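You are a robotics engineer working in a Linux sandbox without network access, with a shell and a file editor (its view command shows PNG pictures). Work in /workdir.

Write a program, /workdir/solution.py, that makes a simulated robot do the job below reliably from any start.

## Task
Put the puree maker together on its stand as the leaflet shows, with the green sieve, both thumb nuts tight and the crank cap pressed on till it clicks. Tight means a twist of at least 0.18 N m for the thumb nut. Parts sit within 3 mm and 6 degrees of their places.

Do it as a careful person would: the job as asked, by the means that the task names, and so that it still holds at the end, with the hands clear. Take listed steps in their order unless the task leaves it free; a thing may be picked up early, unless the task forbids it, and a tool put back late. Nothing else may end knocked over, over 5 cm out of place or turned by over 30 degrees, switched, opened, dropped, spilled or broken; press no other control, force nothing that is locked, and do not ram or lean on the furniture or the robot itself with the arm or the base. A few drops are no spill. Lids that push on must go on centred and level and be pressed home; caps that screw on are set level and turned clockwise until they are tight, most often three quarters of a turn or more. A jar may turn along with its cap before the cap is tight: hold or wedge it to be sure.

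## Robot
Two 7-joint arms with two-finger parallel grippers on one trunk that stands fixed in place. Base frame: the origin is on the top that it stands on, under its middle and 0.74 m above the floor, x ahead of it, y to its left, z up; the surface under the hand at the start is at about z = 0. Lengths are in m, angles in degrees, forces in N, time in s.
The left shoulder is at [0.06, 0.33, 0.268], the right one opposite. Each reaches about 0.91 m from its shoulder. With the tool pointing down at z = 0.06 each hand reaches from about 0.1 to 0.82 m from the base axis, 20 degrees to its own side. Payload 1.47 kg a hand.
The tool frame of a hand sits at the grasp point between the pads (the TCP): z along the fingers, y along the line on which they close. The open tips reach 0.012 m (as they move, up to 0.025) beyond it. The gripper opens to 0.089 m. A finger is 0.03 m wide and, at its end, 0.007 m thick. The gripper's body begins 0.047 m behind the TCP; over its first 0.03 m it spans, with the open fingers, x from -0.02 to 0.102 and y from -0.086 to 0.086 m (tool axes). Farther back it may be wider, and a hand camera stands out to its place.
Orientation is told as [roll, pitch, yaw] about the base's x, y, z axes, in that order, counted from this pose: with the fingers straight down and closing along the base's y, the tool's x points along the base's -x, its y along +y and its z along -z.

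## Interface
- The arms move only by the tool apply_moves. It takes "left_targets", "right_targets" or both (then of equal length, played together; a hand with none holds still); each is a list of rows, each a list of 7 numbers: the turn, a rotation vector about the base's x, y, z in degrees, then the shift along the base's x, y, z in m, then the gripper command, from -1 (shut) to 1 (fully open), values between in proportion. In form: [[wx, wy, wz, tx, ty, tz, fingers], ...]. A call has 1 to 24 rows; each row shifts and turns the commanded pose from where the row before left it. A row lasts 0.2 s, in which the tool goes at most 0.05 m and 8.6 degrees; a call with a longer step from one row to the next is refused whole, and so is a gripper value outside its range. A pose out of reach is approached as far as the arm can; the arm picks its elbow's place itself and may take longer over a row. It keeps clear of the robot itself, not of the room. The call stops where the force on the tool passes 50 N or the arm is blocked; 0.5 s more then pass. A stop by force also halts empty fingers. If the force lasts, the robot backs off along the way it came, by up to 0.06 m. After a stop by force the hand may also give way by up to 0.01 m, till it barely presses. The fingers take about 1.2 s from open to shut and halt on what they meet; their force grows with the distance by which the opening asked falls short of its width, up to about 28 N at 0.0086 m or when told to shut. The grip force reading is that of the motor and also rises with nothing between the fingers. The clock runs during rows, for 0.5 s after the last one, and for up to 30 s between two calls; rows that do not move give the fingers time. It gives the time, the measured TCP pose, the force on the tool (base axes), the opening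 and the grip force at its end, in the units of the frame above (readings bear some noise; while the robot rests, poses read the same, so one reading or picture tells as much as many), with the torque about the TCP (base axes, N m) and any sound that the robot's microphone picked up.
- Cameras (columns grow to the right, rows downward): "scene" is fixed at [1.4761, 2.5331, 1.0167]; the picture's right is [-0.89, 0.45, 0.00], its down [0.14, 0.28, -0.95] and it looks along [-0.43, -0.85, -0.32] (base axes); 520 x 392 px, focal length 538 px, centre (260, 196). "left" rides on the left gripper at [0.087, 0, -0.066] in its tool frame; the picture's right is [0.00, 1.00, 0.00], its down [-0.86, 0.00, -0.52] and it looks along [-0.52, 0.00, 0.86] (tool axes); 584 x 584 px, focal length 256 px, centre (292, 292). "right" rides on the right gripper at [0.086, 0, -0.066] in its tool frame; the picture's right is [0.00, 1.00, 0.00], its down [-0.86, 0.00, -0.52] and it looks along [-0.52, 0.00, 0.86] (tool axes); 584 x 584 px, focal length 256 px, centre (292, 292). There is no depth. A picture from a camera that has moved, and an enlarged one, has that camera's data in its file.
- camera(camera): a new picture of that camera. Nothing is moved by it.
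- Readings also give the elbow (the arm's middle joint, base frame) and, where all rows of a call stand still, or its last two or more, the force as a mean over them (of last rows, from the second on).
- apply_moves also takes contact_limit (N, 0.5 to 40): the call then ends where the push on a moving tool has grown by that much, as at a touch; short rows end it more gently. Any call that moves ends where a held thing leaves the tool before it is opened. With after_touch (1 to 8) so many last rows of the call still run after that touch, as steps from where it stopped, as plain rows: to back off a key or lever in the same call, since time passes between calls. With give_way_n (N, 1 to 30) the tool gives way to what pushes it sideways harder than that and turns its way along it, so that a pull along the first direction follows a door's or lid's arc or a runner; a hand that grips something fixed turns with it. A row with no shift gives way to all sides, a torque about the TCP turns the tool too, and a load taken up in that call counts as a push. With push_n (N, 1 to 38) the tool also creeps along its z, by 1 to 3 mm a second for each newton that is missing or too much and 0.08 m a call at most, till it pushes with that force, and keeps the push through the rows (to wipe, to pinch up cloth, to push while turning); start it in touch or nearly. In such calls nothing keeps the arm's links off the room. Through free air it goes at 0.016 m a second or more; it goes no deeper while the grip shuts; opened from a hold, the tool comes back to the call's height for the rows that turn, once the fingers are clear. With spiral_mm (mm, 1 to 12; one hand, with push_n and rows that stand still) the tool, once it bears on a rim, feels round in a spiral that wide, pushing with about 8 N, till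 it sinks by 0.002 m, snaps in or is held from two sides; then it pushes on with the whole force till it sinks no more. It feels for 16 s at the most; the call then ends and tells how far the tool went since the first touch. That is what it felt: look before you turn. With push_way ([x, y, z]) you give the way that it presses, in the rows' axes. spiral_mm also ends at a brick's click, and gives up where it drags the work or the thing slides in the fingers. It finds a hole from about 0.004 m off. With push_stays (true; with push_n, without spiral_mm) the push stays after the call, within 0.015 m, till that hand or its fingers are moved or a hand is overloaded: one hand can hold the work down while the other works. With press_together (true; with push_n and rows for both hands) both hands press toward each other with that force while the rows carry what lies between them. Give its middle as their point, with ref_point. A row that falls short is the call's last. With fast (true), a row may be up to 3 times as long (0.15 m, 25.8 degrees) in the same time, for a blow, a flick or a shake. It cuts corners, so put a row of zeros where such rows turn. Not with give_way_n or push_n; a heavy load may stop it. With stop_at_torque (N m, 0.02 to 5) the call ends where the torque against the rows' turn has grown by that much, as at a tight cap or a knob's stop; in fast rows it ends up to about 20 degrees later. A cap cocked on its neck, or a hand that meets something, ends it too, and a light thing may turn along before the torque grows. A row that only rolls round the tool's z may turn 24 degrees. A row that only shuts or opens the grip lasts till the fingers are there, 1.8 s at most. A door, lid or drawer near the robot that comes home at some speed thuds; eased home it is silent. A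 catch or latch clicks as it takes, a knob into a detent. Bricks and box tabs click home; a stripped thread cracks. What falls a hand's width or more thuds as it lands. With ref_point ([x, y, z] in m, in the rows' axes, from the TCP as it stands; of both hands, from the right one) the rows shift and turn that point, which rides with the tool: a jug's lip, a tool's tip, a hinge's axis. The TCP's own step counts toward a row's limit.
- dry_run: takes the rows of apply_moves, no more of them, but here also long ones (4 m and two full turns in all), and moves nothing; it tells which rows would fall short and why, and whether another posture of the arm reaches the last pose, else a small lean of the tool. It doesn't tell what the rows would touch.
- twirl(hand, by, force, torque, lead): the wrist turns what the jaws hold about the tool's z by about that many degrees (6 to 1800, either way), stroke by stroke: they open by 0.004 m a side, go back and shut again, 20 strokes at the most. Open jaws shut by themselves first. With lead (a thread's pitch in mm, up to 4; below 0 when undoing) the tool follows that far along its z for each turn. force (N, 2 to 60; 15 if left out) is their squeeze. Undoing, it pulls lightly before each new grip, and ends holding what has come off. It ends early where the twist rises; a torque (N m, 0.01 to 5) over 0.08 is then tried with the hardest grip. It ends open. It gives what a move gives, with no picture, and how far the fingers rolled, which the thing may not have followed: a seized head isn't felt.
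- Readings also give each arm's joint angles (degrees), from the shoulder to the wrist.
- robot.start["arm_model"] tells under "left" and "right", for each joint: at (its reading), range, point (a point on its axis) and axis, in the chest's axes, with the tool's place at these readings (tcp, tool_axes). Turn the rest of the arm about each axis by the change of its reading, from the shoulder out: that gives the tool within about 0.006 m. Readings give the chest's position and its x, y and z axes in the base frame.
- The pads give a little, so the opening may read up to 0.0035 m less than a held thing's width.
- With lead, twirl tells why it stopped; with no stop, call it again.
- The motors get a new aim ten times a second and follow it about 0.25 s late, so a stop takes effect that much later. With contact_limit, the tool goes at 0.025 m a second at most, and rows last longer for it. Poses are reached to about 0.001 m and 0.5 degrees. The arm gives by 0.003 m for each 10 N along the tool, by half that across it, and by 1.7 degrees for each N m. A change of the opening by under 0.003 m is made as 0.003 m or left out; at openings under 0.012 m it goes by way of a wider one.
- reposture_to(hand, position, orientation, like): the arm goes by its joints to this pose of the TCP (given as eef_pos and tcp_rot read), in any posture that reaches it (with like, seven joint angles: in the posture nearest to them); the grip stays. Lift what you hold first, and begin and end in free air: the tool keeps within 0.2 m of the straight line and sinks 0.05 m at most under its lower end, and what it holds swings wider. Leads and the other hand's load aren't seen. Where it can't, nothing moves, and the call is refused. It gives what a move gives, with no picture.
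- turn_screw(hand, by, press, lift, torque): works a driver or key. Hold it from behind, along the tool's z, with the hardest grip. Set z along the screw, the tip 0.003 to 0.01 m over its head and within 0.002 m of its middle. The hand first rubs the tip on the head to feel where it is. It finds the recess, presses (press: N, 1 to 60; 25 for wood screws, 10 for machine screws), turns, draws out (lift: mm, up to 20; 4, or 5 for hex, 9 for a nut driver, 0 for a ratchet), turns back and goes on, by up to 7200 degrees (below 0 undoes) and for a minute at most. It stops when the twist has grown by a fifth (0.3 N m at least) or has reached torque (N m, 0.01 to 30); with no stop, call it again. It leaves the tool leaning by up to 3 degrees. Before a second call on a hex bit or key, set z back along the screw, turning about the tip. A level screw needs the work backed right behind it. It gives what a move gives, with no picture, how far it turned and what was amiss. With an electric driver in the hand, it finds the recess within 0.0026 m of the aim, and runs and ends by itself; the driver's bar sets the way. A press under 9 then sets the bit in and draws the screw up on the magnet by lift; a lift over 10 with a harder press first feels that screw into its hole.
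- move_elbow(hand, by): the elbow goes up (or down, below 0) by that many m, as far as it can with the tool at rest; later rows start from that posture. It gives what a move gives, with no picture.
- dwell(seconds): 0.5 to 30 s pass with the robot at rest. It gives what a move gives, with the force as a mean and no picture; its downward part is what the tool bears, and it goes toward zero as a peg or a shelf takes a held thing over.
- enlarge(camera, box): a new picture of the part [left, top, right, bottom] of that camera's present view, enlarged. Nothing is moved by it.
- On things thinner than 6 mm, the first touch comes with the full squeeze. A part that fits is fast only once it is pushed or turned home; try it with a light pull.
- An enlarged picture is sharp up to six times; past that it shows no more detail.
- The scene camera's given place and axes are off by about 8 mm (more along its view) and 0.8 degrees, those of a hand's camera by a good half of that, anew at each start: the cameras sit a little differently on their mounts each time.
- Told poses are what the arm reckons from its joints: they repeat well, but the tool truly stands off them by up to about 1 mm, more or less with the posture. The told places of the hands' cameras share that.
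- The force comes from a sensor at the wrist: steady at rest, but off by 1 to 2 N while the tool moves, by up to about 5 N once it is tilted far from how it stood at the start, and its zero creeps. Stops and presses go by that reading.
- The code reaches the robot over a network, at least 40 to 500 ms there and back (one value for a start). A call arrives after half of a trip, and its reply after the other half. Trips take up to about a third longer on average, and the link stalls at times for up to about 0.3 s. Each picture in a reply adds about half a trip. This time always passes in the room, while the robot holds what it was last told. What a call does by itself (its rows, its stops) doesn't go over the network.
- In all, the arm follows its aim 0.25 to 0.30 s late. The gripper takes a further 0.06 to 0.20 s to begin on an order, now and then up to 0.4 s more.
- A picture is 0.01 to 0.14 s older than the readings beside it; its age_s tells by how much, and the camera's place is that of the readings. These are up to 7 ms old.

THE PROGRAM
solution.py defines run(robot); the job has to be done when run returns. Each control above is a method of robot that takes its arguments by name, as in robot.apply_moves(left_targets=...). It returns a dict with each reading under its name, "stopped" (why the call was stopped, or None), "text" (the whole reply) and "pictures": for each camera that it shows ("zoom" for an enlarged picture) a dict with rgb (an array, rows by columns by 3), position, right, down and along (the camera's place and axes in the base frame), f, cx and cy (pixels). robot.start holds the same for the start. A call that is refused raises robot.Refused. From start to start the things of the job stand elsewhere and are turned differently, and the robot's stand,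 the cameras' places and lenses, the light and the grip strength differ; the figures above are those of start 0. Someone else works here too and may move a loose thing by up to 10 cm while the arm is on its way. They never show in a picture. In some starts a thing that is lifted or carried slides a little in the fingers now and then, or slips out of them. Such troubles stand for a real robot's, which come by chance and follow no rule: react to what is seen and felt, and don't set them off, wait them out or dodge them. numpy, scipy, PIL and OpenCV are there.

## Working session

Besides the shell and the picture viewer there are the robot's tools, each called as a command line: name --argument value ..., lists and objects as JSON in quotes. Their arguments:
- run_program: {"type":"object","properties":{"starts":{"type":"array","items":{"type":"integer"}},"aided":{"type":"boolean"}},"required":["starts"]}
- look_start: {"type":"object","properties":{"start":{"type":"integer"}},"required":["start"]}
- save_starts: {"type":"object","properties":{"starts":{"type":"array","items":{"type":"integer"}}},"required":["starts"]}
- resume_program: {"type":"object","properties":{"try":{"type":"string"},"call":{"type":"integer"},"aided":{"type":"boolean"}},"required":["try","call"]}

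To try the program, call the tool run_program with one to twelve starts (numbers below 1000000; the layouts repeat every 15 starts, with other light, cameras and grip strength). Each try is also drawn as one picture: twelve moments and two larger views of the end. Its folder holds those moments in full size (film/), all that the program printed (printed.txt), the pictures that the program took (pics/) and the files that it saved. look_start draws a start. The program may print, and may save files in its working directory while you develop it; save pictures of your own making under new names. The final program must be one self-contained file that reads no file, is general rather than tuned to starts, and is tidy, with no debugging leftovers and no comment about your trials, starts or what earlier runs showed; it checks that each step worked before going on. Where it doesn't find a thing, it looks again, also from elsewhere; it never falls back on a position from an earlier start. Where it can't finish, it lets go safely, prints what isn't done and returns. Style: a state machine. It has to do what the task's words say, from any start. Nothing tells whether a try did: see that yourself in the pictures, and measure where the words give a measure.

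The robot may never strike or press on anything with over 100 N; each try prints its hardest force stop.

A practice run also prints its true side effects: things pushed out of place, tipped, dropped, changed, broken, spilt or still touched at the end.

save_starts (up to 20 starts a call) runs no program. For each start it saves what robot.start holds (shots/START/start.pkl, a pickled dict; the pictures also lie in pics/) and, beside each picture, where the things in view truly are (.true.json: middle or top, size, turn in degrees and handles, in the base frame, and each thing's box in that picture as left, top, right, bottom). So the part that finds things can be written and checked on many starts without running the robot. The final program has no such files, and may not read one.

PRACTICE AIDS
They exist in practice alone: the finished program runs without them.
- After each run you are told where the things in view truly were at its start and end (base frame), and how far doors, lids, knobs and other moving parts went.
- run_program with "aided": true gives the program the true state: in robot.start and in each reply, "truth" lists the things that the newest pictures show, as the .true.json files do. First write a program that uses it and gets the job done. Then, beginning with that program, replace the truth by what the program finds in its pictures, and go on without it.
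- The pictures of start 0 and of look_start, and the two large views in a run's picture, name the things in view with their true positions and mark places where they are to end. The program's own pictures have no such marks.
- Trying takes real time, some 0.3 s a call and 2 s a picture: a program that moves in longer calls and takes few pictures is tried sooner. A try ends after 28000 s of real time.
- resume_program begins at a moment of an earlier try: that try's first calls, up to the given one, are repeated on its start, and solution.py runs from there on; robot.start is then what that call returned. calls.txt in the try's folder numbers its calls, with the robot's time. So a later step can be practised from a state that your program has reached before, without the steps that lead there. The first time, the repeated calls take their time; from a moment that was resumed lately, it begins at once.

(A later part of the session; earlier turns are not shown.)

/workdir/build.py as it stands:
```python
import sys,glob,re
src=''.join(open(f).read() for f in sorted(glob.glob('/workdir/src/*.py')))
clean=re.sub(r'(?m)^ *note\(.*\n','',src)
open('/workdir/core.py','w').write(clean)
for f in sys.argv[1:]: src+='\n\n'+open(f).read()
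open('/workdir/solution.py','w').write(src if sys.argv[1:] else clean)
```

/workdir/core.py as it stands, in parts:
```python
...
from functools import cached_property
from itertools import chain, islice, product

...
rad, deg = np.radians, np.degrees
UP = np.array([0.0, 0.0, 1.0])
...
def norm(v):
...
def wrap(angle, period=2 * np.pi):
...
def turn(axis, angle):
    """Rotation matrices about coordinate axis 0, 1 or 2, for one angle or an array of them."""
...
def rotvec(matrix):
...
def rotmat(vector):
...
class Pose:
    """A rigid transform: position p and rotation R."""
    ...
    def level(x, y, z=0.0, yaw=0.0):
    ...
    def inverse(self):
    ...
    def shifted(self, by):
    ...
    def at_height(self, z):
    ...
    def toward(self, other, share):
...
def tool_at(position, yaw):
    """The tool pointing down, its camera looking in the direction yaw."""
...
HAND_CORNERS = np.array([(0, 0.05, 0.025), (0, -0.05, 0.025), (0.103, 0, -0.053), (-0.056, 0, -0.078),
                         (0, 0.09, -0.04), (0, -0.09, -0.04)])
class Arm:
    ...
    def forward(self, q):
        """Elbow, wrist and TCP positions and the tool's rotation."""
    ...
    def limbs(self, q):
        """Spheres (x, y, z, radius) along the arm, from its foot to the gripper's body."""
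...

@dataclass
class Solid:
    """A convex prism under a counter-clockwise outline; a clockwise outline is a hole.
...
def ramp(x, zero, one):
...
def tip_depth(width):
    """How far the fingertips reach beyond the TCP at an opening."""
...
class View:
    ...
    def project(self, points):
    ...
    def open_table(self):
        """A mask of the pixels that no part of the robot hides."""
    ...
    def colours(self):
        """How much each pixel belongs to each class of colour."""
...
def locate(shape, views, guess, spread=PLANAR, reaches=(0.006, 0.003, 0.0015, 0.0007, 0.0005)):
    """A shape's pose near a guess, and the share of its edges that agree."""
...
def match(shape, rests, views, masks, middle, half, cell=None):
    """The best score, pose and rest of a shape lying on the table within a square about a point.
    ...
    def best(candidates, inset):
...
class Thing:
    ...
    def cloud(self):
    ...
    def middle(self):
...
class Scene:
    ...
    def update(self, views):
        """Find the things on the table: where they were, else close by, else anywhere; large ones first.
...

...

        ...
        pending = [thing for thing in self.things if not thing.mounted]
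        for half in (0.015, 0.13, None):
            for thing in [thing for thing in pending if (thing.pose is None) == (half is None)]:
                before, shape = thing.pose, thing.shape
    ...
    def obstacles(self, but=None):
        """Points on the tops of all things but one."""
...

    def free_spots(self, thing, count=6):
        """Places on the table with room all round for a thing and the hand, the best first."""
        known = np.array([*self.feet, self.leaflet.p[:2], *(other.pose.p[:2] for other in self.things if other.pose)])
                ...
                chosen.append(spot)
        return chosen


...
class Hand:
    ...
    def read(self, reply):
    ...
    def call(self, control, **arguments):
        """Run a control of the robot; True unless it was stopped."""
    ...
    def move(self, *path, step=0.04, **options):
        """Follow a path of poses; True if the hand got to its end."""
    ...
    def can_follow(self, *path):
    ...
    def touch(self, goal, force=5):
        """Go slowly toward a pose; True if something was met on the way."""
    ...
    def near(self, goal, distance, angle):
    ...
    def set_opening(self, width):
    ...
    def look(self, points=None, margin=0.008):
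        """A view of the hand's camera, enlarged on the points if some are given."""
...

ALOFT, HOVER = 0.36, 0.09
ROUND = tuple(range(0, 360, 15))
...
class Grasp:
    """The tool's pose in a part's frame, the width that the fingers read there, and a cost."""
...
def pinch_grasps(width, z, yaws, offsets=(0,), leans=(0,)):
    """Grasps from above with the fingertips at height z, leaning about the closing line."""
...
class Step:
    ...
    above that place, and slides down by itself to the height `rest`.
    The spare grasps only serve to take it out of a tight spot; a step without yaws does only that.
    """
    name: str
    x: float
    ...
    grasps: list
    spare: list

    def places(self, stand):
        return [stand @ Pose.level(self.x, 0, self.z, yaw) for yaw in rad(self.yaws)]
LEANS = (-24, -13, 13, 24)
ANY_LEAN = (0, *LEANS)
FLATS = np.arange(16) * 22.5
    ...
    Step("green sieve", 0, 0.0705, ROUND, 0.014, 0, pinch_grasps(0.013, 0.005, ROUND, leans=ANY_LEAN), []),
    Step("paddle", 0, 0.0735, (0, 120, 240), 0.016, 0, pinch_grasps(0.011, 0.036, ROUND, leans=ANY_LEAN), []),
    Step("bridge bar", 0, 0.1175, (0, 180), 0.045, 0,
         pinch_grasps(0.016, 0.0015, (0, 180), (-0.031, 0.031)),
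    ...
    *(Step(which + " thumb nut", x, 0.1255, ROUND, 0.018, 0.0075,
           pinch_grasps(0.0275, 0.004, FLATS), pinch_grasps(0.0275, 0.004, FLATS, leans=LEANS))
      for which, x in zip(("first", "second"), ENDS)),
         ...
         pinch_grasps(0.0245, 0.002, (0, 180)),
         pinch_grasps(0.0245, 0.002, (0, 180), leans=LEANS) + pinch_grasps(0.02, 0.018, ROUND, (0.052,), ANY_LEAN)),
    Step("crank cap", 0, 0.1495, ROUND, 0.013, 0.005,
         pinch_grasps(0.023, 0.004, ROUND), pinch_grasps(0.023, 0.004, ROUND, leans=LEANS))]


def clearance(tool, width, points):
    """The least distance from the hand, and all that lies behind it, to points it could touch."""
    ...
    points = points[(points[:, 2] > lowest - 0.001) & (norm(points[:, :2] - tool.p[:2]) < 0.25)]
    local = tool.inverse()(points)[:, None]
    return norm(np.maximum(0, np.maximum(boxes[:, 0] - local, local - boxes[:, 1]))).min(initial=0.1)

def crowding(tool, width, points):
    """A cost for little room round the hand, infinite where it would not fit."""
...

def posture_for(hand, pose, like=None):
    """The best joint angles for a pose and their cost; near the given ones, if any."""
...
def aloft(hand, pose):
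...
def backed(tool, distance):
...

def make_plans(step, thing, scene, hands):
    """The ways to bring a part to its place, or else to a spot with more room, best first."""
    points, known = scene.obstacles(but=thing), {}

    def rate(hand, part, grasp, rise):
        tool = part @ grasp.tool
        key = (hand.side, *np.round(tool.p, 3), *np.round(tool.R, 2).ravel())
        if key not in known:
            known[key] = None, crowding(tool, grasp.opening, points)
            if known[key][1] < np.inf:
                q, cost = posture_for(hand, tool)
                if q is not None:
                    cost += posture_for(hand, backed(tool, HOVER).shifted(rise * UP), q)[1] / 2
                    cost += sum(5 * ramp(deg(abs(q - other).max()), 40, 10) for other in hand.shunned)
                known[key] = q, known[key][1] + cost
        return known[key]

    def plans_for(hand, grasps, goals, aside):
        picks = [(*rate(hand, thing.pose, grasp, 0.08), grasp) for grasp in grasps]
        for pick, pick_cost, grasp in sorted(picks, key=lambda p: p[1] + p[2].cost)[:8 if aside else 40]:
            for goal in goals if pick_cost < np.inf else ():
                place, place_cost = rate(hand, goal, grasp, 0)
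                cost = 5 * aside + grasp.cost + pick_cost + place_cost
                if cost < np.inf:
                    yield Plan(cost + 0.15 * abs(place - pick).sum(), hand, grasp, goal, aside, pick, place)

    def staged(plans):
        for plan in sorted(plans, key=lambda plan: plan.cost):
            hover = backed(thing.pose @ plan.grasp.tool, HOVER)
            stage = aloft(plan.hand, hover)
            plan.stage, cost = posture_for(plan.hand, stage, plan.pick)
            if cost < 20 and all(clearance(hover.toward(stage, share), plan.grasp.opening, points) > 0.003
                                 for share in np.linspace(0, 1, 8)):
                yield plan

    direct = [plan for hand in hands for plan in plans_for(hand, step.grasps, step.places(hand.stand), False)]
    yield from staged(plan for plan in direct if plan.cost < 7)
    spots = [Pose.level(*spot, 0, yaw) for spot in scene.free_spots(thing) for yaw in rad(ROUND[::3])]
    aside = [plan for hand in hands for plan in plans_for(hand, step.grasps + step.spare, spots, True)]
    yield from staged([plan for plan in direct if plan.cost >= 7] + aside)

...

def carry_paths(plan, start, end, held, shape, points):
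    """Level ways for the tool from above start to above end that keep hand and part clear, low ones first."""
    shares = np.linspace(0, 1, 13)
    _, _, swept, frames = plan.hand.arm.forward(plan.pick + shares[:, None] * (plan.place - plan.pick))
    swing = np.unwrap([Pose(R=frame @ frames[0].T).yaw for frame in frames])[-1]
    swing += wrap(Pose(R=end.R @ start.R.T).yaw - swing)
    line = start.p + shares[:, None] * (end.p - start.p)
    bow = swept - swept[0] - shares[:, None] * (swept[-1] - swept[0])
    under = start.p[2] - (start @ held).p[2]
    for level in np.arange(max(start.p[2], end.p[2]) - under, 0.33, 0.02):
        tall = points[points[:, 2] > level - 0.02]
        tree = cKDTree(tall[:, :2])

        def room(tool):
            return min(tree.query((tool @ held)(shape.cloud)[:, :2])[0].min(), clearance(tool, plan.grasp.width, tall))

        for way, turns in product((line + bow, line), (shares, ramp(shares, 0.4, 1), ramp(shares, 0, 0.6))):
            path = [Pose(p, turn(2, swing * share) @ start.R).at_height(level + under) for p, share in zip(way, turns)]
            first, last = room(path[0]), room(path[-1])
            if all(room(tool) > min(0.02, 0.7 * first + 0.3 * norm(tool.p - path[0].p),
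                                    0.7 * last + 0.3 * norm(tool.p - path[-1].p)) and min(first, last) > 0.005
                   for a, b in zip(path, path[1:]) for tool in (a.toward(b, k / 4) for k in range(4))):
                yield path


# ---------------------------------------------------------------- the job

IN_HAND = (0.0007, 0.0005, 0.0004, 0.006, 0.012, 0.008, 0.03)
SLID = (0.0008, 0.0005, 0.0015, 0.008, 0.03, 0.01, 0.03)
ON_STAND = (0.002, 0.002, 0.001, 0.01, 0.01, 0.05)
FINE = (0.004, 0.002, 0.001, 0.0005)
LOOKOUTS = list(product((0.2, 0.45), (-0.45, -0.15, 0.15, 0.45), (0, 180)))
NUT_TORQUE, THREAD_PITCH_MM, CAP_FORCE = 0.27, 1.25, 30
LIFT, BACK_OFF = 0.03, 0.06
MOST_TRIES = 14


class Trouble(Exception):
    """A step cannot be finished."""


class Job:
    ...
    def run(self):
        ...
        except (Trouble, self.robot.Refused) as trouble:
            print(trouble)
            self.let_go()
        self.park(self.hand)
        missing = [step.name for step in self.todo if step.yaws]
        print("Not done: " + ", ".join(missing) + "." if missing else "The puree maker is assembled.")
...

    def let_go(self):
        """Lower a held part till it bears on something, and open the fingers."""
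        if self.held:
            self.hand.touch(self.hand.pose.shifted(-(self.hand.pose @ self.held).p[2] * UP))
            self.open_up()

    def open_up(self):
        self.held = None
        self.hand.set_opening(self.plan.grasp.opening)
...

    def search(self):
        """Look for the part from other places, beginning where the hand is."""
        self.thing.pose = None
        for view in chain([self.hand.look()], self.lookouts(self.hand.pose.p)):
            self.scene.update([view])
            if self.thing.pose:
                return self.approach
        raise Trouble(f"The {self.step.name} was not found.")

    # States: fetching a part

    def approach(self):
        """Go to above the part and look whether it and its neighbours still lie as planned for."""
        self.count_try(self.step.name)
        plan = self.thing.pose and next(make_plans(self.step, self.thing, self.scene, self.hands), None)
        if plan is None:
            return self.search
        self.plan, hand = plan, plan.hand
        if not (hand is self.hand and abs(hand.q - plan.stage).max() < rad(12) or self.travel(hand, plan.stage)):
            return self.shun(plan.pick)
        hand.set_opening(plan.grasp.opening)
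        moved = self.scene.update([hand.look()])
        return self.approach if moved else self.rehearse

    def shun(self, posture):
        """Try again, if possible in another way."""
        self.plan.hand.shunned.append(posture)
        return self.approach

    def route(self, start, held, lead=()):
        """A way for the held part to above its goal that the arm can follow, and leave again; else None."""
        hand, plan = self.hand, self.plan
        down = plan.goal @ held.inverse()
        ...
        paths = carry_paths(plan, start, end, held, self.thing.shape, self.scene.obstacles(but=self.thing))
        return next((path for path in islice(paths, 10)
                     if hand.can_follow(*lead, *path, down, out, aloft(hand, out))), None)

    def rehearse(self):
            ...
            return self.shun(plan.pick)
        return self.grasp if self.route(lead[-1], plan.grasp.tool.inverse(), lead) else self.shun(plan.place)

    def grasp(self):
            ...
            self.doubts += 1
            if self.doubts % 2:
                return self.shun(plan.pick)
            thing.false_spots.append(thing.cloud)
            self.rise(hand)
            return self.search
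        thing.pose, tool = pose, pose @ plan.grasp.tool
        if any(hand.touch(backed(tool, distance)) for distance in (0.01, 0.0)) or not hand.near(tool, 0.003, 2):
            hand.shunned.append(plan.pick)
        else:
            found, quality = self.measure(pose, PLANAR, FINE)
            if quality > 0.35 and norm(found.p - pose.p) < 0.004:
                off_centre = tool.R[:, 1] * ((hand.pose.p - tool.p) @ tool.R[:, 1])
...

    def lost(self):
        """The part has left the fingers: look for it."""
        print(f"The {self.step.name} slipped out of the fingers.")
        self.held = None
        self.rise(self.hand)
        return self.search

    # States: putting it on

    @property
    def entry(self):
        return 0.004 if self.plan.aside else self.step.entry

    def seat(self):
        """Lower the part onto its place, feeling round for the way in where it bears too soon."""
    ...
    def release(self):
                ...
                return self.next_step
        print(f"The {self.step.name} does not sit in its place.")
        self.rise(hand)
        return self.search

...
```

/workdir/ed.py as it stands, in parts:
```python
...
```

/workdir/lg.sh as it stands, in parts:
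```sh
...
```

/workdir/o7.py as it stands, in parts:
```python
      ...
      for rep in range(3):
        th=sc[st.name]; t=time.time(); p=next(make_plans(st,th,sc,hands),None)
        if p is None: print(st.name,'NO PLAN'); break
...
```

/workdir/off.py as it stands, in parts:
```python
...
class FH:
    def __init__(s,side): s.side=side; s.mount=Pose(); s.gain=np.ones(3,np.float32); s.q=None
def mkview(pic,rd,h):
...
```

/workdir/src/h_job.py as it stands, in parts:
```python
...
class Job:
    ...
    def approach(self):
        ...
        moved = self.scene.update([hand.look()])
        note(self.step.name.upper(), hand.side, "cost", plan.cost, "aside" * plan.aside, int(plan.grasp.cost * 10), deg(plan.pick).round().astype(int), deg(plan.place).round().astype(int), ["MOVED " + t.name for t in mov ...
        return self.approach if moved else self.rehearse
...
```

```bash
cd /workdir && cp -r src tmp/src_v4 && python3 - <<'E'
from ed import *
# ---- planning
sub('g_plan','''@dataclass
class Step:''','''def turning_grasps(shape, rest, waist, spots):
    """Grasps to turn a fallen part back by a right angle, each with the poses to let it go in.

    They close along the line about which it has tipped, with the pads just clear of the table.
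    """
    x, z, width = waist
    grip = rest.pose((x, 0, z))
    fingertips = np.array([(side, 0, tip_depth(width + 0.018)) for side in (-0.015, 0.015)])
    for (lean, yaw), roll in product(rad([(30, 180), (60, 0)]), rad(FLATS if rest.tip == 180 else [0])):
        lying = rest.pose @ Pose(R=turn(2, roll))
        slide = max(0, 0.015 - (grip[2] - 0.0015 - 0.005 * np.cos(lean)) / np.sin(lean))
        tool = lying.inverse() @ Pose(grip, turn(1, lean)) @ tool_at((-slide, 0, tip_depth(width) - 0.005), yaw)
        turned = Pose(R=turn(1, -np.pi / 2) @ lying.R)
        height = -turned(np.r_[shape.corners, tool(fingertips)])[:, 2].min()
        yield Grasp(tool, width, 0), [spot.at_height(height) @ turned for spot in spots]


@dataclass
class Step:''')
sub('g_plan','''    The spare grasps only serve to take it out of a tight spot; a step without yaws does only that.
''','''    The spare grasps only serve to take it out of a tight spot; a step without yaws does only that.
    If it has fallen over it is taken by its waist: x, z and width.
''')
sub('g_plan','''    spare: list
''','''    spare: list
    waist: tuple = None
''')
sub('g_plan','''    Step("paddle", 0, 0.0735, (0, 120, 240), 0.016, 0, pinch_grasps(0.011, 0.036, ROUND, leans=ANY_LEAN), []),''',
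'''    Step("paddle", 0, 0.0735, (0, 120, 240), 0.016, 0,
         pinch_grasps(0.011, 0.036, ROUND, leans=ANY_LEAN), [], (0, 0.05, 0.011)),''')
sub('g_plan','pinch_grasps(0.0275, 0.004, FLATS, leans=LEANS))','pinch_grasps(0.0275, 0.004, FLATS, leans=LEANS), (0, 0.009, 0.0275))')
sub('g_plan','ROUND, (0.052,), ANY_LEAN)),','ROUND, (0.052,), ANY_LEAN),\n         (0.052, 0.031, 0.02)),')
sub('g_plan','pinch_grasps(0.023, 0.004, ROUND, leans=LEANS))]','pinch_grasps(0.023, 0.004, ROUND, leans=LEANS), (0, 0.009, 0.023))]')
sub('g_plan','''    local = tool.inverse()(points)[:, None]
''','''    if steep(tool):
        points = np.concatenate([points * (1, 1, share) for share in (1, 0.75, 0.5, 0.25)])
    local = tool.inverse()(points)[:, None]
''')
sub('g_plan','''def clearance(tool''','''def steep(tool):
    """Whether the tool leans so far that it could meet things from the side."""
    return tool.R[2, 2] > -np.cos(rad(40))


def clearance(tool''')
sub('g_plan','''def posture_for(''','''def hidden(thing, eye, points):
    """The share of a thing that others, given by points on their tops, hide from an eye."""
    targets = thing.cloud[::len(thing.cloud) // 10, None]
    points = points[(points[:, 2] > 0.03) & (norm(points[:, :2] - thing.middle[:2]) < 0.15)]
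    offsets, rays = points - targets, eye - targets
    along = (offsets * rays)[..., :2].sum(2) / norm(rays[..., :2]) ** 2
    nearest = np.minimum(along, offsets[..., 2] / rays[..., 2]).clip(0)
    return np.mean((norm((offsets - nearest[..., None] * rays)[..., :2]) < 0.005).any(1))


def posture_for(''')
func('g_plan','make_plans','''
def make_plans(step, thing, scene, hands):
    """The ways to bring a part to its place, or else upright to a spot with room, best first."""
    points, known = scene.obstacles(but=thing), {}

    def rate(hand, part, grasp, rise):
        tool = part @ grasp.tool
        key = (hand.side, *np.round(tool.p, 3), *np.round(tool.R, 2).ravel())
        if key not in known:
            known[key] = None, crowding(tool, grasp.opening, points)
            if known[key][1] < np.inf:
                q, cost = posture_for(hand, tool)
                if q is not None:
                    cost += posture_for(hand, backed(tool, HOVER).shifted(rise * UP), q)[1] / 2
                    cost += sum(5 * ramp(deg(abs(q - other).max()), 40, 10) for other in hand.shunned)
                    if steep(tool) and any(norm(points - limb[:3]).min() < limb[3] + 0.02
                                           for limb in hand.arm.limbs(q)[14:]):
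                        cost = np.inf
                known[key] = q, known[key][1] + cost
        return known[key]

    def picks(hand, grasps):
        for grasp in grasps:
            q, cost = rate(hand, thing.pose, grasp, 0.08)
            if cost < np.inf:
                eye = backed(thing.pose @ grasp.tool, HOVER)(hand.lens.p)
                yield cost + grasp.cost + 12 * hidden(thing, eye, points), q, grasp

    def plans_for(hand, grasps, goals, aside):
        for pick_cost, pick, grasp in sorted(picks(hand, grasps), key=lambda item: item[0])[:8 if aside else 40]:
            for goal in goals:
                place, place_cost = rate(hand, goal, grasp, 0)
                if place_cost < np.inf:
                    cost = 5 * aside + pick_cost + place_cost + 0.15 * abs(place - pick).sum()
                    yield Plan(cost, hand, grasp, goal, aside, pick, place)

    def staged(plans):
        for plan in sorted(plans, key=lambda plan: plan.cost):
            hover = backed(thing.pose @ plan.grasp.tool, HOVER)
            stage = aloft(plan.hand, hover)
            plan.stage, cost = posture_for(plan.hand, stage, plan.pick)
            if cost < 20 and all(clearance(hover.toward(stage, share), plan.grasp.opening, points) > 0.003
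                                 for share in np.linspace(0, 1, 8)):
                yield plan

    if thing.rest.tip:
        turnings = turning_grasps(thing.shape, thing.rest, step.waist, scene.free_spots(thing, 12))
        yield from staged(plan for (grasp, goals), hand in product(turnings, hands)
                          for plan in plans_for(hand, [grasp], goals, True))
        return
    direct = [plan for hand in hands for plan in plans_for(hand, step.grasps, step.places(hand.stand), False)]
    yield from staged(plan for plan in direct if plan.cost < 7)
    spots = scene.free_spots(thing, 6)
    aside = [plan for hand in hands for plan in plans_for(hand, step.grasps + step.spare, spots, True)]
    yield from staged([plan for plan in direct if plan.cost >= 7] + aside)
''')
func('g_plan','carry_paths','''
def carry_paths(plan, start, end, held, shape, points):
    """Ways for the tool from above start to above end that keep hand and part clear, low ones first."""
    shares, levels = np.linspace(0, 1, 49), np.arange(LIFT, 0.33, 0.02)
    _, _, swept, frames = plan.hand.arm.forward(plan.pick + shares[:, None] * (plan.place - plan.pick))
    swing = np.unwrap([Pose(R=frame @ frames[0].T).yaw for frame in frames])[-1]
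    swing += wrap(Pose(R=end.R @ start.R.T).yaw - swing)
    tip = rotvec(turn(2, -swing) @ end.R @ start.R.T)
    line = start.p + shares[:, None] * (end.p - start.p)
    bow = swept - swept[0] - shares[:, None] * (swept[-1] - swept[0])
    trees = [cKDTree(points[points[:, 2] > level - 0.02, :2]) for level in levels]
    outline = held(shape.corners if norm(tip) > 0.5 else shape.cloud)
    body = np.r_[held(shape.corners), HAND_CORNERS]

    def raised(tool, level):
        return tool.shifted((level - tool(body)[:, 2].min()) * UP)

    def lowest_level(tool):
        margin = min(0.02, *(0.008 + 0.3 * norm((tool.p - other.p)[:2]) for other in (start, end)))
        part = tool(outline)[:, :2]
        return next((level for level, tree in zip(levels, trees) if tree.query(part)[0].min() > margin
                     and clearance(raised(tool, level), plan.grasp.width, points) > margin), levels[-1])

    ways = []
    for way, turns in product((line + bow, line), (shares, ramp(shares, 0.4, 1), ramp(shares, 0, 0.6))):
        tools = [Pose(p, turn(2, swing * share) @ rotmat(share * tip) @ start.R) for p, share in zip(way, turns)]
        need = np.array([lowest_level(tool) for tool in tools])
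        need[[0, -1]] = np.maximum(need[[0, -1]], [tool(body)[:, 2].min() for tool in (start, end)])
        need = np.array([need[max(i - 4, 0):i + 5].max() for i in range(0, len(tools), 4)])
        ways.append((np.minimum(np.maximum.accumulate(need), np.maximum.accumulate(need[::-1])[::-1]), tools[::4]))
    ways.sort(key=lambda way: round(way[0].mean() + way[0].max(), 2))
    for floor, (heights, tools) in product((0, 0.1, 0.2), ways):
        yield [raised(tool, max(height, floor)) for tool, height in zip(tools, heights)]


def viewpoints(thing, scene, hands):
    """Hands and postures for a slanting look at a thing from up to three sides."""
    points, choices = scene.obstacles(but=thing), []
    for hand, way, spin in product(hands, rad(ROUND[::2]), rad([0, -40, 40])):
        tool = tool_at((*thing.middle[:2] - 0.14 * np.array([np.cos(way), np.sin(way)]), ALOFT), way + spin)
        q, cost = posture_for(hand, tool)
        if cost < 10:
            choices.append((cost + abs(spin) + 30 * hidden(thing, tool(hand.lens.p), points), way, hand, q))
    chosen = []
    for _, way, hand, q in sorted(choices, key=lambda choice: choice[0]):
        if len(chosen) < 3 and all(abs(wrap(way - other[0])) > rad(80) for other in chosen):
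            chosen.append((way, hand, q))
    return sorted(((hand, q) for _, hand, q in chosen), key=lambda choice: choice[0].side)
''')
sub('g_plan','ALOFT, HOVER = 0.36, 0.09','ALOFT, HOVER, LIFT, BACK_OFF = 0.36, 0.09, 0.03, 0.06')
sub('h_job','LIFT, BACK_OFF = 0.03, 0.06\n','')
# ---- scene
sub('e_scene','def free_spots(self, thing, count=6):\n        """Places on the table with room all round for a thing and the hand, the best first."""','def free_spots(self, thing, count):\n        """Poses at the best few places on the table with room all round for a thing and the hand."""')
sub('e_scene','        return chosen\n','        return [Pose.level(*spot, 0, yaw) for spot in chosen for yaw in rad(np.arange(0, 360, 45))]\n')
sub('e_scene','''        for half in (0.015, 0.13, None):
''','''        for half in (0.015, 0.13, None):
''')
# ---- job
body('search','''
    def search(self):
        """Look for the part anew, from above where the hand is and then from other places."""
        self.thing.pose = self.thing.rest = None
        self.rise(self.hand)
        for view in chain([self.hand.look()], self.lookouts(self.hand.pose.p)):
            self.scene.update([view])
            note("  search", self.thing.pose and self.thing.pose.p)
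            if self.thing.pose:
                return self.examine
        raise Trouble(f"The {self.step.name} was not found.")

    def examine(self):
        """Look closely from several sides to tell which way up the part lies, or that it is something else."""
        thing, shape = self.thing, self.thing.shape
        self.count_try(thing.name)
        views = [hand.look(thing.cloud, 0.035) for hand, q in viewpoints(thing, self.scene, self.hands)
                 if self.travel(hand, q)]
        if not views:
            raise Trouble(f"The {thing.name} lies out of reach.")
        score, pose, rest = match(shape, shape.rests, views, [view.open_table() for view in views],
                                  thing.middle, 0.025, shape.cell / 2)
        note("  EXAMINE", len(views), score, rest.tip, rest.roll, pose.p, deg(pose.yaw))
        if score < 0.55:
            thing.false_spots.append(thing.cloud)
            return self.search
        thing.pose, thing.rest = pose, rest
        if not rest.tip:
            refined, quality = locate(shape, views, pose)
            thing.pose = refined if quality > 0.4 else pose
        return self.approach
''')
sub('h_job','''        moved = self.scene.update([hand.look()])
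''','''        moved = not self.thing.rest.tip and self.scene.update([hand.look()])
''')
sub('h_job','["MOVED " + t.name for t in moved]','["MOVED " + t.name for t in moved or ()]')
sub('h_job','for path in islice(paths, 10)\n                     if hand.can_follow(*lead, *path, down, out, aloft(hand, out))), None)','for path in paths if hand.can_follow(*lead, *path, down, out, aloft(hand, out))), None)')
sub('h_job','''        return self.grasp if self.route(lead[-1], plan.grasp.tool.inverse(), lead) else self.shun(plan.place)
''','''        if not self.route(lead[-1], plan.grasp.tool.inverse(), lead):
            return self.shun(plan.place)
        return self.turn_up if self.thing.rest.tip else self.grasp

    def descend(self, tool):
        """Go down round a part, feeling for anything in the way; True if the hand got there."""
        hand = self.hand
        if any(hand.touch(backed(tool, distance)) for distance in (0.01, 0.0)) or not hand.near(tool, 0.003, 2):
            note("  blocked", tool.inverse()(hand.pose.p) * 1000, deg(rotvec(hand.pose.R @ tool.R.T)), hand.force)
            hand.shunned.append(self.plan.pick)
            return False
        return True

    def turn_up(self):
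        """Turn a fallen part back by a right angle, set it down, and see how it lies then."""
        hand, grasp = self.hand, self.plan.grasp
        tool = self.thing.pose @ grasp.tool
        if hand.move(backed(tool, HOVER)) and self.descend(tool):
            hand.set_opening(0)
            self.held = grasp.tool.inverse()
            path = self.gripping and self.route(tool.shifted(LIFT * UP), self.held)
            note("  TURN", hand.width, bool(path))
            if path:
                hand.move(*path, step=0.03)
        self.let_go()
        return self.search
''')
sub('h_job','''            if self.doubts % 2:
                return self.shun(plan.pick)
            thing.false_spots.append(thing.cloud)
            self.rise(hand)
            return self.search
''','''            return self.shun(plan.pick) if self.doubts % 2 else self.search
''')
sub('h_job','''        if any(hand.touch(backed(tool, distance)) for distance in (0.01, 0.0)) or not hand.near(tool, 0.003, 2):
            note("  blocked", tool.inverse()(hand.pose.p) * 1000, deg(rotvec(hand.pose.R @ tool.R.T)), hand.force)
            hand.shunned.append(plan.pick)
        else:
''','''        if self.descend(tool):
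''')
body('let_go','''
    def let_go(self):
        """Lower a held part till it bears on something, open the fingers and draw back."""
        if self.held:
            lowest = (self.hand.pose @ self.held)(self.thing.shape.corners)[:, 2].min()
            self.hand.touch(self.hand.pose.shifted(-(lowest + 0.002) * UP))
        self.open_up()
''')
sub('h_job','''            print(trouble)
            self.let_go()
''','''            print(trouble)
            if self.held:
                self.let_go()
''')
body('lost','''
    def lost(self):
        """The part has left the fingers: take it anew if it was right above its goal, else look for it."""
        hand, plan = self.hand, self.plan
        print(f"The {self.step.name} slipped out of the fingers.")
        note("  LOST", hand.pose.p, hand.width)
        self.held = None
        hand.set_opening(plan.grasp.opening)
        if plan.aside or norm((hand.pose.p - (plan.goal @ plan.grasp.tool).p)[:2]) > 0.01:
            return self.search
        self.count_try(self.step.name)
        self.thing.pose, plan.pick, self.doubts = plan.goal.shifted(self.step.rest * UP), plan.place, 1
        return self.grasp
''')
sub('h_job','''does not sit in its place.")
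        self.rise(hand)
''','''does not sit in its place.")
''')
sub('a_base','import chain, islice, product','import chain, product')
sub('h_job','MOST_TRIES = 14','MOST_TRIES = 24')
E
python3 build.py && cat o7.py
```

```text
from off import *
import sys
np.set_printoptions(precision=0)
def layout(s):
    sc=pickle.load(open('tmp/layouts.pkl','rb'))[s]; S=Scene([a.shoulder[:2] for a in ARMS.values()]); S.leaflet=Pose(*sc['leaflet'])
    for t in S.things: t.pose=Pose(*sc[t.name]) if sc[t.name] else None
    return S
if __name__=='__main__':
  for s in map(int,sys.argv[1:]):
    sc=layout(s); hands=[FH(k) for k in ARMS]
    for h in hands: h.arm=ARMS[h.side]; h.stand=sc.stand.pose
    print('--',s,[t.name for t in sc.things if t.pose is None])
    t=time.time(); early=early_steps(sc,hands); print('early',[e.name for e in early],round(time.time()-t))
    for st in early+STEPS:
      for rep in range(3):
        th=sc[st.name]; t=time.time(); p=next(make_plans(st,th,sc,hands),None)
        if p is None: print(st.name,'NO PLAN'); break
        pts=sc.obstacles(th); g=p.grasp
        c1,c2=clearance(th.pose@g.tool,g.opening,pts),clearance(p.goal@g.tool,g.opening,pts)
        if p.cost>4 or min(c1,c2)<.006 or (rep and p.aside): print(f'{st.name[:12]:13s}{p.hand.side[0]} {p.cost:5.1f} clr {c1*1e3:3.0f} {c2*1e3:3.0f} lean {g.cost*10:.0f}',deg(p.pick),deg(p.place),f'{time.time()-t:.1f}s','ASIDE' if p.aside else '')
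        th.pose=p.goal
        if not p.aside or not st.yaws: break
```

```bash
cd /workdir && python3 - <<'E'
s=open('off.py').read()
s=s.replace("s.q=None","s.q=None; s.shunned=[]; s.lens=Pose((.087,0,-.066)); s.arm=ARMS[side]")
open('off.py','w').write(s)
s=open('o7.py').read()
s=s.replace("        th.pose=p.goal\n","""        t=time.time(); ent=.004 if p.aside else st.entry; path=next(carry_paths(p,(th.pose@g.tool).shifted(LIFT*UP),(p.goal@g.tool).shifted((ent+.012)*UP),g.tool.inverse(),th.shape,pts))
        if V: print('   ',st.name[:8],' '.join(f'{(x@g.tool.inverse()).p[2]*100:.0f}' for x in path),f'{time.time()-t:.1f}s')
        th.pose=p.goal
""").replace("if __name__","import os; V=os.environ.get('V')\nif __name__")
open('o7.py','w').write(s)
E
(V=1 python3 o7.py 0 7 > tmp/o7a.txt; python3 o7.py 1 2 3 4 5 6 >> tmp/o7a.txt) & python3 o7.py 8 9 10 11 12 13 14 > tmp/o7b.txt; wait; cat tmp/o7a.txt tmp/o7b.txt | cut -c1-150
```

```text
-- 0 []
early ['paddle'] 8
paddle       r   6.6 clr  25  59 lean 13 [64. 44. 11. 82.  5. 61. 60.] [ 46.  31.   1. 101.   4.  60.  15.] 1.3s ASIDE
    paddle 5 9 9 9 7 7 5 5 5 5 5 3 3 0.2s
    bowl 5 5 7 17 17 17 17 17 17 17 17 17 5 0.2s
    hopper 5 5 15 17 17 17 17 17 17 17 17 17 17 0.3s
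    green si 3 3 3 3 3 5 17 17 17 17 17 17 17 0.2s
    paddle 3 3 3 15 15 15 15 15 15 15 15 15 11 0.3s
    bridge b 3 13 13 13 13 13 13 13 15 17 19 19 19 0.3s
    first th 5 5 9 15 15 15 15 15 15 17 17 17 17 0.2s
second thumb r   9.3 clr   3  19 lean 0 [  74.   24.    2.  121.   -2.   35. -105.] [  58.   13.   11.  114.   -3.   54. -110.] 1.8s 
    second t 5 5 7 9 13 15 17 17 17 17 17 17 17 0.3s
crank        r   8.0 clr  32  43 lean 24 [ 41.  26.  44. 126.   3.  49.  55.] [ 41.  18.  14. 126.  13.  56.  30.] 2.0s ASIDE
    crank 3 3 7 9 11 11 11 11 3 3 3 3 3 0.5s
    crank 3 3 3 7 17 17 17 17 17 17 19 19 19 0.3s
    crank ca 3 5 7 9 17 17 17 19 21 21 21 21 19 0.4s
-- 7 []
early ['first thumb nut'] 6
first thumb  l   5.9 clr  16  23 lean 0 [ -75.   44.    3.   88.   -2.   49. -115.] [-49.  48.  -1.  80.   1.  52. -95.] 1.4s ASIDE
    first th 5 5 13 15 17 17 17 17 9 7 5 3 3 0.2s
    bowl 5 11 13 13 13 13 13 17 17 17 17 17 17 0.3s
    hopper 5 5 5 5 15 17 17 17 17 17 17 17 17 0.4s
    green si 3 3 3 3 3 15 17 17 17 17 17 17 17 0.3s
    paddle 3 3 3 3 7 15 15 15 15 15 15 15 15 0.3s
    bridge b 3 3 3 3 5 5 5 15 15 17 19 19 19 0.2s
    first th 3 3 9 13 15 15 15 15 15 15 17 17 17 0.3s
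    second t 3 3 5 7 7 13 15 17 17 17 17 17 17 0.3s
    crank 3 3 3 3 3 7 9 15 15 17 19 19 19 0.3s
crank cap    r  11.8 clr   6  68 lean 24 [  7.  21.   5. 124.   4.  59.  10.] [ 50.  22.  12. 123.   3.  59.  15.] 0.8s ASIDE
    crank ca 5 5 5 5 5 5 5 5 5 5 5 3 3 0.3s
    crank ca 3 3 3 7 9 13 13 15 15 17 19 19 19 0.4s
-- 1 []
early [] 5
green sieve  r   8.7 clr  19  56 lean 24 [-12. -19.   7. 173.  24.  48.  20.] [ 59.  13.   7. 136.   9.  54.  15.] 1.5s ASIDE
crank cap    r   6.4 clr  18  70 lean 13 [ 29.  15.   1. 133.  -0.  45.   0.] [ 75.  14.   0. 134.  -0.  45.   0.] 1.6s ASIDE
-- 2 []
early [] 2
bridge bar   l   5.5 clr   7  18 lean 0 [-121.    1.   41.  157.   -1.   22.  -35.] [-26. -29.   4. 159.   2.  51. -70.] 0.0s 
-- 3 []
early [] 6
green sieve  l   4.4 clr 100  10 lean 0 [ 83. -13.   5. 171.   3.  22. -35.] [ 17. -82. -61. 173. -60.  86. -35.] 0.4s 
bridge bar   l   9.2 clr  15  42 lean 13 [-112.  -18.   -2.  172.    9.   37.   20.] [-73.  28.  -2. 114.  -7.  50. -25.] 1.3s ASIDE
second thumb l   6.6 clr  14  57 lean 13 [-67.   7.  14. 145.   4.  41.  15.] [-57.  15.   7. 133.   3.  45.  15.] 1.6s ASIDE
-- 4 []
early ['first thumb nut'] 4
first thumb  l   8.1 clr  21  25 lean 24 [-58.  54. -21.  74.  -7.  61. -70.] [ -26.   42.  -25.  104.   -3.   20. -130.] 1.3s ASIDE
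green sieve  l   5.1 clr  39   8 lean 13 [-59.  24. -23. 125.  -7.  32.  90.] [-46.  26. -16. 106.  -8.  45.  80.] 0.8s 
-- 5 []
early [] 6
first thumb  l   8.0 clr  10  68 lean 13 [-22.  17.  -1. 129.   2.  46.   5.] [-11.  19.  10. 127.   2.  46.  20.] 1.4s ASIDE
crank        l   6.6 clr  39  66 lean 13 [-85. -16.   9. 167.   1.  42. -10.] [-73.  11.  -2. 135.   1.  47.   0.] 1.8s ASIDE
crank cap    l   8.8 clr  10  40 lean 24 [-35.  20.  -7. 125.   4.  59.   0.] [-50.  22. -12. 123.  -3.  59. -15.] 1.1s ASIDE
-- 6 []
early ['second thumb nut'] 5
second thumb l   6.6 clr  16  25 lean 13 [-60.  32. -14. 113.  -7.  29.  60.] [-58.  21. -21. 131.  -9.  22.  65.] 1.6s ASIDE
green sieve  r   5.8 clr  30   8 lean 13 [107. -21.   9. 175. -12.  35. 140.] [ 29. -18.  10. 156.  -9.  50. 135.] 0.8s 
second thumb l   6.3 clr  31  19 lean 0 [-55.  26. -28. 123.  21.  36. -30.] [-61.  39.  -1.  74.   1.  67. -25.] 0.3s 
-- 8 []
early [] 5
green sieve  l   7.5 clr  52   8 lean 13 [ 10. -65.  77. 173.  65.  76. -40.] [-60. -23.   5. 161.  -8.  53. -35.] 1.0s 
bridge bar   l   9.4 clr  20  31 lean 24 [-52.  35. -27. 110. -13.  43. 110.] [-42.  52. -23.  82.  -9.  45.  85.] 0.9s ASIDE
-- 9 []
early ['crank'] 8
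crank        r   6.7 clr  19  30 lean 13 [62. 39. 13. 95.  7. 47. 85.] [ 49.  23.   7. 118.   8.  49.  35.] 1.7s ASIDE
first thumb  r   6.9 clr  21  22 lean 13 [ 36.  30.  15. 114.  10.  35.  90.] [ 68.  13.  -2. 136.   7.  44.  15.] 1.7s ASIDE
crank cap    l   8.0 clr  29  31 lean 24 [-45.  34. -33. 116. -11.  36. -80.] [-42.  26. -12. 117.  -5.  60. -20.] 1.5s ASIDE
-- 10 []
early [] 4
first thumb  l   7.1 clr  12  55 lean 13 [-35.  11.  -5. 139.   8.  42.  15.] [  5.  13.  -1. 135.   9.  43.  20.] 1.3s ASIDE
second thumb r   7.1 clr  16  29 lean 13 [103. -10. -25. 166.  18.  27.  60.] [ 36.  16.  15. 135.  15.  35.  60.] 1.2s ASIDE
-- 11 []
early ['second thumb nut'] 4
second thumb r   8.1 clr  23  30 lean 24 [52. 45. 25. 94. 10. 38. 95.] [ 64.  15.  -2. 132.   9.  56.  10.] 1.3s ASIDETraceback (most recent call last):
  File "/workdir/o7.py", line 11, in <module>
    sc=layout(s); hands=[FH(k) for k in ARMS]
  File "/workdir/o7.py", line 5, in layout
    sc=pickle.load(open('tmp/layouts.pkl','rb'))[s]; S=Scene([a.shoulder[:2] for a in ARMS.values()]); S.leaflet=Pose(*sc['leaflet'])
       ~~~~~~~~~~~~~~~~~~~~~~~~~~~~~~~~~~~~~~~~~^^^
KeyError: 12
```

```bash
cd /workdir && cat > t_slip.py <<'E'
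_carry=Job.carry; _done=set(); _rng=[None]
DROP=('paddle','first thumb nut','second thumb nut','crank','crank cap')
def _carry2(j):
    h=j.hand
    if j.step.name in DROP and j.step.name not in _done:
        _done.add(j.step.name); rng=_rng[0]=_rng[0] or np.random.default_rng(int(abs(h.pose.p[0])*1e6))
        up=h.pose.shifted(rng.uniform(.03,.07)*UP); h.move(up)
        for a in rng.permutation([-75,-60,-45,35,50]):
            g=up@Pose(R=turn(1,rad(a)))
            if clearance(g,.05,j.scene.obstacles(but=j.thing))>.02 and h.can_follow(g): h.move(g); break
        h.set_opening(.06); h.call('dwell',seconds=2); note('DROPPED',j.step.name,a); h.move(up)
        return j.lost
    return _carry(j)
Job.carry=_carry2
_ex=Job.examine
NM={'green sieve':'fine sieve','first thumb nut':'thumb nut','second thumb nut':'thumb nut','bowl':'puree bowl','hopper':'puree hopper','paddle':'puree paddle','crank':'puree crank'}
def _ex2(j):
    r=_ex(j); T=[t for t in j.robot.truth or [] if t['name']==NM.get(j.step.name,j.step.name)]
    note('  TRUTH',[(t['centre'],t['tilt'],t['yaw']) for t in T]); return r
Job.examine=_ex2
E
python3 build.py t_dev.py t_slip.py
```

```text
(no output)
```

run_program --starts '[2,13]' --aided true

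```text
start 2: the program ran to its end; ended at 425 s after 215 calls; force stops 0; side effects: none; picture: runs/014_start2/film.png
truly, at the start (base frame, m): puree bowl middle [0.336, 0.438, 0.026], turned -8.0 degrees; puree hopper middle [0.526, 0.31, 0.025], turned -124.0 degrees; fine sieve middle [0.473, 0.505, 0.009], turned -8.0 degrees; puree paddle middle [0.266, 0.02, 0.044], turned 32.0 degrees; bridge bar middle [0.093, 0.021, 0.008], turned -44.0 degrees; puree crank middle [0.159, 0.17, 0.02], turned -155.0 degrees; thumb nut middle [0.282, -0.165, 0.009], turned 80.0 degrees; thumb nut middle [0.353, 0.049, 0.009], turned 89.0 degrees; crank cap middle [0.398, 0.098, 0.01], turned 150.0 degrees; leaflet middle [0.628, 0.006, 0.133], turned -139.0 degrees; coarse sieve middle [0.661, 0.421, 0.009], turned -135.0 degrees
truly, at the end (base frame, m): puree bowl middle [0.307, 0.194, 0.038], turned -71.0 degrees; puree hopper middle [0.307, 0.195, 0.093], turned 45.0 degrees; fine sieve middle [0.307, 0.195, 0.08], turned -53.0 degrees; puree paddle middle [0.15, 0.02, 0.021], turned 76.0 degrees; bridge bar middle [0.093, 0.021, 0.008], turned -44.0 degrees; puree crank middle [0.159, 0.17, 0.02], turned -155.0 degrees; thumb nut middle [0.282, -0.165, 0.009], turned 80.0 degrees; thumb nut middle [0.353, 0.049, 0.009], turned 89.0 degrees; crank cap middle [0.398, 0.098, 0.01], turned 150.0 degrees
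The paddle slipped out of the fingers.
The paddle was not found.
Not done: paddle, bridge bar, first thumb nut, second thumb nut, crank, crank cap.

start 13: the program ran to its end; ended at 497 s after 252 calls; force stops 0; side effects: none; picture: runs/014_start13/film.png
truly, at the start (base frame, m): puree bowl middle [0.093, 0.167, 0.026], turned 174.0 degrees; puree hopper middle [0.353, 0.301, 0.025], turned -87.0 degrees; fine sieve middle [0.213, 0.404, 0.009], turned 91.0 degrees; puree paddle middle [0.312, -0.139, 0.044], turned 149.0 degrees; bridge bar middle [0.179, -0.118, 0.008], turned 80.0 degrees; puree crank middle [0.396, 0.124, 0.02], turned -33.0 degrees; thumb nut middle [0.077, -0.087, 0.009], turned -70.0 degrees; thumb nut middle [0.46, -0.139, 0.009], turned -78.0 degrees; crank cap middle [0.394, -0.303, 0.01], turned 91.0 degrees; leaflet middle [0.572, 0.185, 0.133], turned -89.0 degrees; coarse sieve middle [0.32, 0.515, 0.009], turned -90.0 degrees
truly, at the end (base frame, m): puree bowl middle [0.231, 0.105, 0.038], turned -138.0 degrees; puree hopper middle [0.23, 0.106, 0.093], turned -90.0 degrees; fine sieve middle [0.231, 0.105, 0.08], turned 76.0 degrees; puree paddle middle [0.249, -0.334, 0.017], turned -71.0 degrees; bridge bar middle [0.179, -0.118, 0.008], turned 80.0 degrees; puree crank middle [0.396, 0.124, 0.02], turned -33.0 degrees; thumb nut middle [0.077, -0.087, 0.009], turned -70.0 degrees; thumb nut middle [0.46, -0.139, 0.009], turned -78.0 degrees; crank cap middle [0.394, -0.303, 0.01], turned 91.0 degrees
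The paddle slipped out of the fingers.
Too many tries at the paddle.
Not done: paddle, bridge bar, first thumb nut, second thumb nut, crank, crank cap.
```

```bash
cd /workdir && ./lg.sh 014_2 DROPPED | head -30; ./lg.sh 014_13 DROPPED | head -40; python3 sm.py 014 | cut -c1-400
```

```text
251s c151 v38 DROPPED paddle 35
252s c152 v38   LOST [0.27 0.0235 0.15] 0.0601
256s c156 v39   search None
261s c158 v40   search None
269s c160 v41   search None
276s c162 v42   search None
282s c164 v43   search [0.19 0.01 0.04]
316s c177 v46   EXAMINE 3 0.54 111 30 [0.19 0.01 0.04] -166.4
316s c177 v46   TRUTH (((0.15, 0.0200, 0.0210), 111, 76.0))
316s c178 v47   search None
324s c180 v48   search None
331s c182 v49   search None
336s c184 v50   search None
343s c186 v51   search None
349s c188 v52   search None
356s c190 v53   search None
361s c192 v54   search None
366s c194 v55   search None
372s c197 v56   search None
378s c199 v57   search None
385s c202 v58   search None
391s c204 v59   search None
400s c207 v60   search None
406s c209 v61   search None
413s c211 v62   search None
419s c213 v63   search None
425s c215 v63 end
250s c146 v36 DROPPED paddle -75
253s c147 v36   LOST [0.31 -0.14 0.13] 0.0603
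257s c151 v37   search None
264s c153 v38   search None
272s c155 v39   search [0.28 -0.35 0.04]
296s c165 v42   EXAMINE 3 0.63 111 0 [0.29 -0.35 0.04] 159.0
296s c165 v42   TRUTH (((0.25, -0.33, 0.0170), 111, -71.0))
296s c166 v43   search [0.29 -0.35 0.04]
310s c172 v46   EXAMINE 3 0.62 111 30 [0.29 -0.35 0.04] -171.0
310s c172 v46   TRUTH (((0.25, -0.33, 0.0170), 111, -71.0))
310s c173 v47   search [0.29 -0.35 0.04]
325s c179 v50   EXAMINE 3 0.60 111 30 [0.29 -0.35 0.04] -171.0
325s c179 v50   TRUTH (((0.25, -0.33, 0.0170), 111, -71.0))
325s c180 v51   search [0.29 -0.35 0.04]
341s c186 v54   EXAMINE 3 0.63 111 0 [0.28 -0.35 0.04] 159.0
341s c186 v54   TRUTH (((0.25, -0.33, 0.0170), 111, -71.0))
341s c187 v55   search None
348s c189 v56   search None
355s c191 v57   search [0.28 -0.35 0.04]
369s c197 v60   EXAMINE 3 0.63 111 30 [0.29 -0.35 0.04] -171.0
369s c197 v60   TRUTH (((0.25, -0.33, 0.0170), 111, -71.0))
369s c198 v61   search [0.29 -0.35 0.04]
383s c204 v64   EXAMINE 3 0.63 111 30 [0.29 -0.35 0.04] -171.0
383s c204 v64   TRUTH (((0.25, -0.33, 0.0170), 111, -71.0))
383s c205 v65   search None
390s c207 v66   search None
398s c209 v67   search [0.28 -0.35 0.04]
412s c215 v70   EXAMINE 3 0.63 111 0 [0.29 -0.35 0.04] 159.0
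412s c215 v70   TRUTH (((0.25, -0.33, 0.0170), 111, -71.0))
412s c216 v71   search [0.29 -0.34 0.04]
429s c222 v74   EXAMINE 3 0.63 111 30 [0.29 -0.35 0.04] -171.0
429s c222 v74   TRUTH (((0.25, -0.33, 0.0170), 111, -71.0))
429s c223 v75   search [0.28 -0.35 0.04]
444s c229 v78   EXAMINE 3 0.63 111 30 [0.29 -0.35 0.04] -171.0
444s c229 v78   TRUTH (((0.25, -0.33, 0.0170), 111, -71.0))
444s c230 v79   search [0.29 -0.35 0.04]
459s c236 v82   EXAMINE 3 0.58 111 0 [0.28 -0.35 0.04] 154.3
459s c236 v82   TRUTH (((0.25, -0.33, 0.0170), 111, -71.0))
459s c237 v83   search [0.28 -0.35 0.04]
476s c243 v86   EXAMINE 3 0.62 111 30 [0.29 -0.35 0.04] -171.0
== 014_2 FAIL bowl@16 blocked [-0.13 -0.14 -16.8] [0.09 0.05 -0.10] [-0.10 -0.30 0.40]; bowl@17 mv bowl; paddle@38 apply_moves  {'heard': 'thud'}; paddle@38 LOST [0.27 0.0235 0.15] 0.0601; paddle@39 search None x4; paddle@43 search [0.19 0.01 0.04]; paddle@47 search None x17
== 014_13 FAIL bowl@15 shun pick; hopper@26 sp -4mm; paddle@36 LOST [0.31 -0.14 0.13] 0.0603; paddle@37 search None x2; paddle@39 search [0.28 -0.35 0.04] x4; paddle@55 search None x2; paddle@57 search [0.28 -0.35 0.04] x2; paddle@65 search None x2; paddle@67 search [0.28 -0.35 0.04] x6
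```

```bash
cd /workdir && cat > o19.py <<'E'
from rv import *
# o19 run:n1-n2[:name] ...  examine views with the best match drawn
def outline(im,v,shape,pose,c=(0,255,0)):
    for so in shape.solids: cv2.polylines(im,[cv2.convexHull(v.project(pose(so.corners)).astype(np.int32))],True,c,1)
    return im
if __name__=='__main__':
  ims=[]
  for a in sys.argv[1:]:
    run,r=a.split(':'); lo,hi=map(int,r.split('-')); V=[getv(run,n) for n in range(lo,hi+1)]; d=V[0].d; sh=SH[d['step']]; p=P(d['things'][d['step']][0]); mid=p(sh.corners).mean(0)
    M=[v.open_table() for v in V]; R=[match(sh,[r],V,M,mid,.025,sh.cell/2) for r in sh.rests]; print(a,[(r.tip,r.roll,round(float(s),2)) for s,_,r in R]); best=max(R,key=lambda x:x[0])
    for v in V: ims.append(outline(v.rgb.copy(),v,sh,best[1]))
    v=V[0]; ims.append(outline((np.repeat((v.colours[sh.colour]-v.colours['wood'])[...,None],3,2)*127+128).astype(np.uint8),v,sh,best[1],(255,0,0)))
  sheet_(ims,4,400)
E
python3 o19.py 014_2:44-46 014_13:40-42
```

```text
014_2:44-46 [(0, 0, 0.35), (111, 0, 0.53), (111, 30, 0.54), (111, 60, 0.34), (111, 90, 0.37)]
014_13:40-42 [(0, 0, 0.31), (111, 0, 0.63), (111, 30, 0.62), (111, 60, 0.46), (111, 90, 0.48)]
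```

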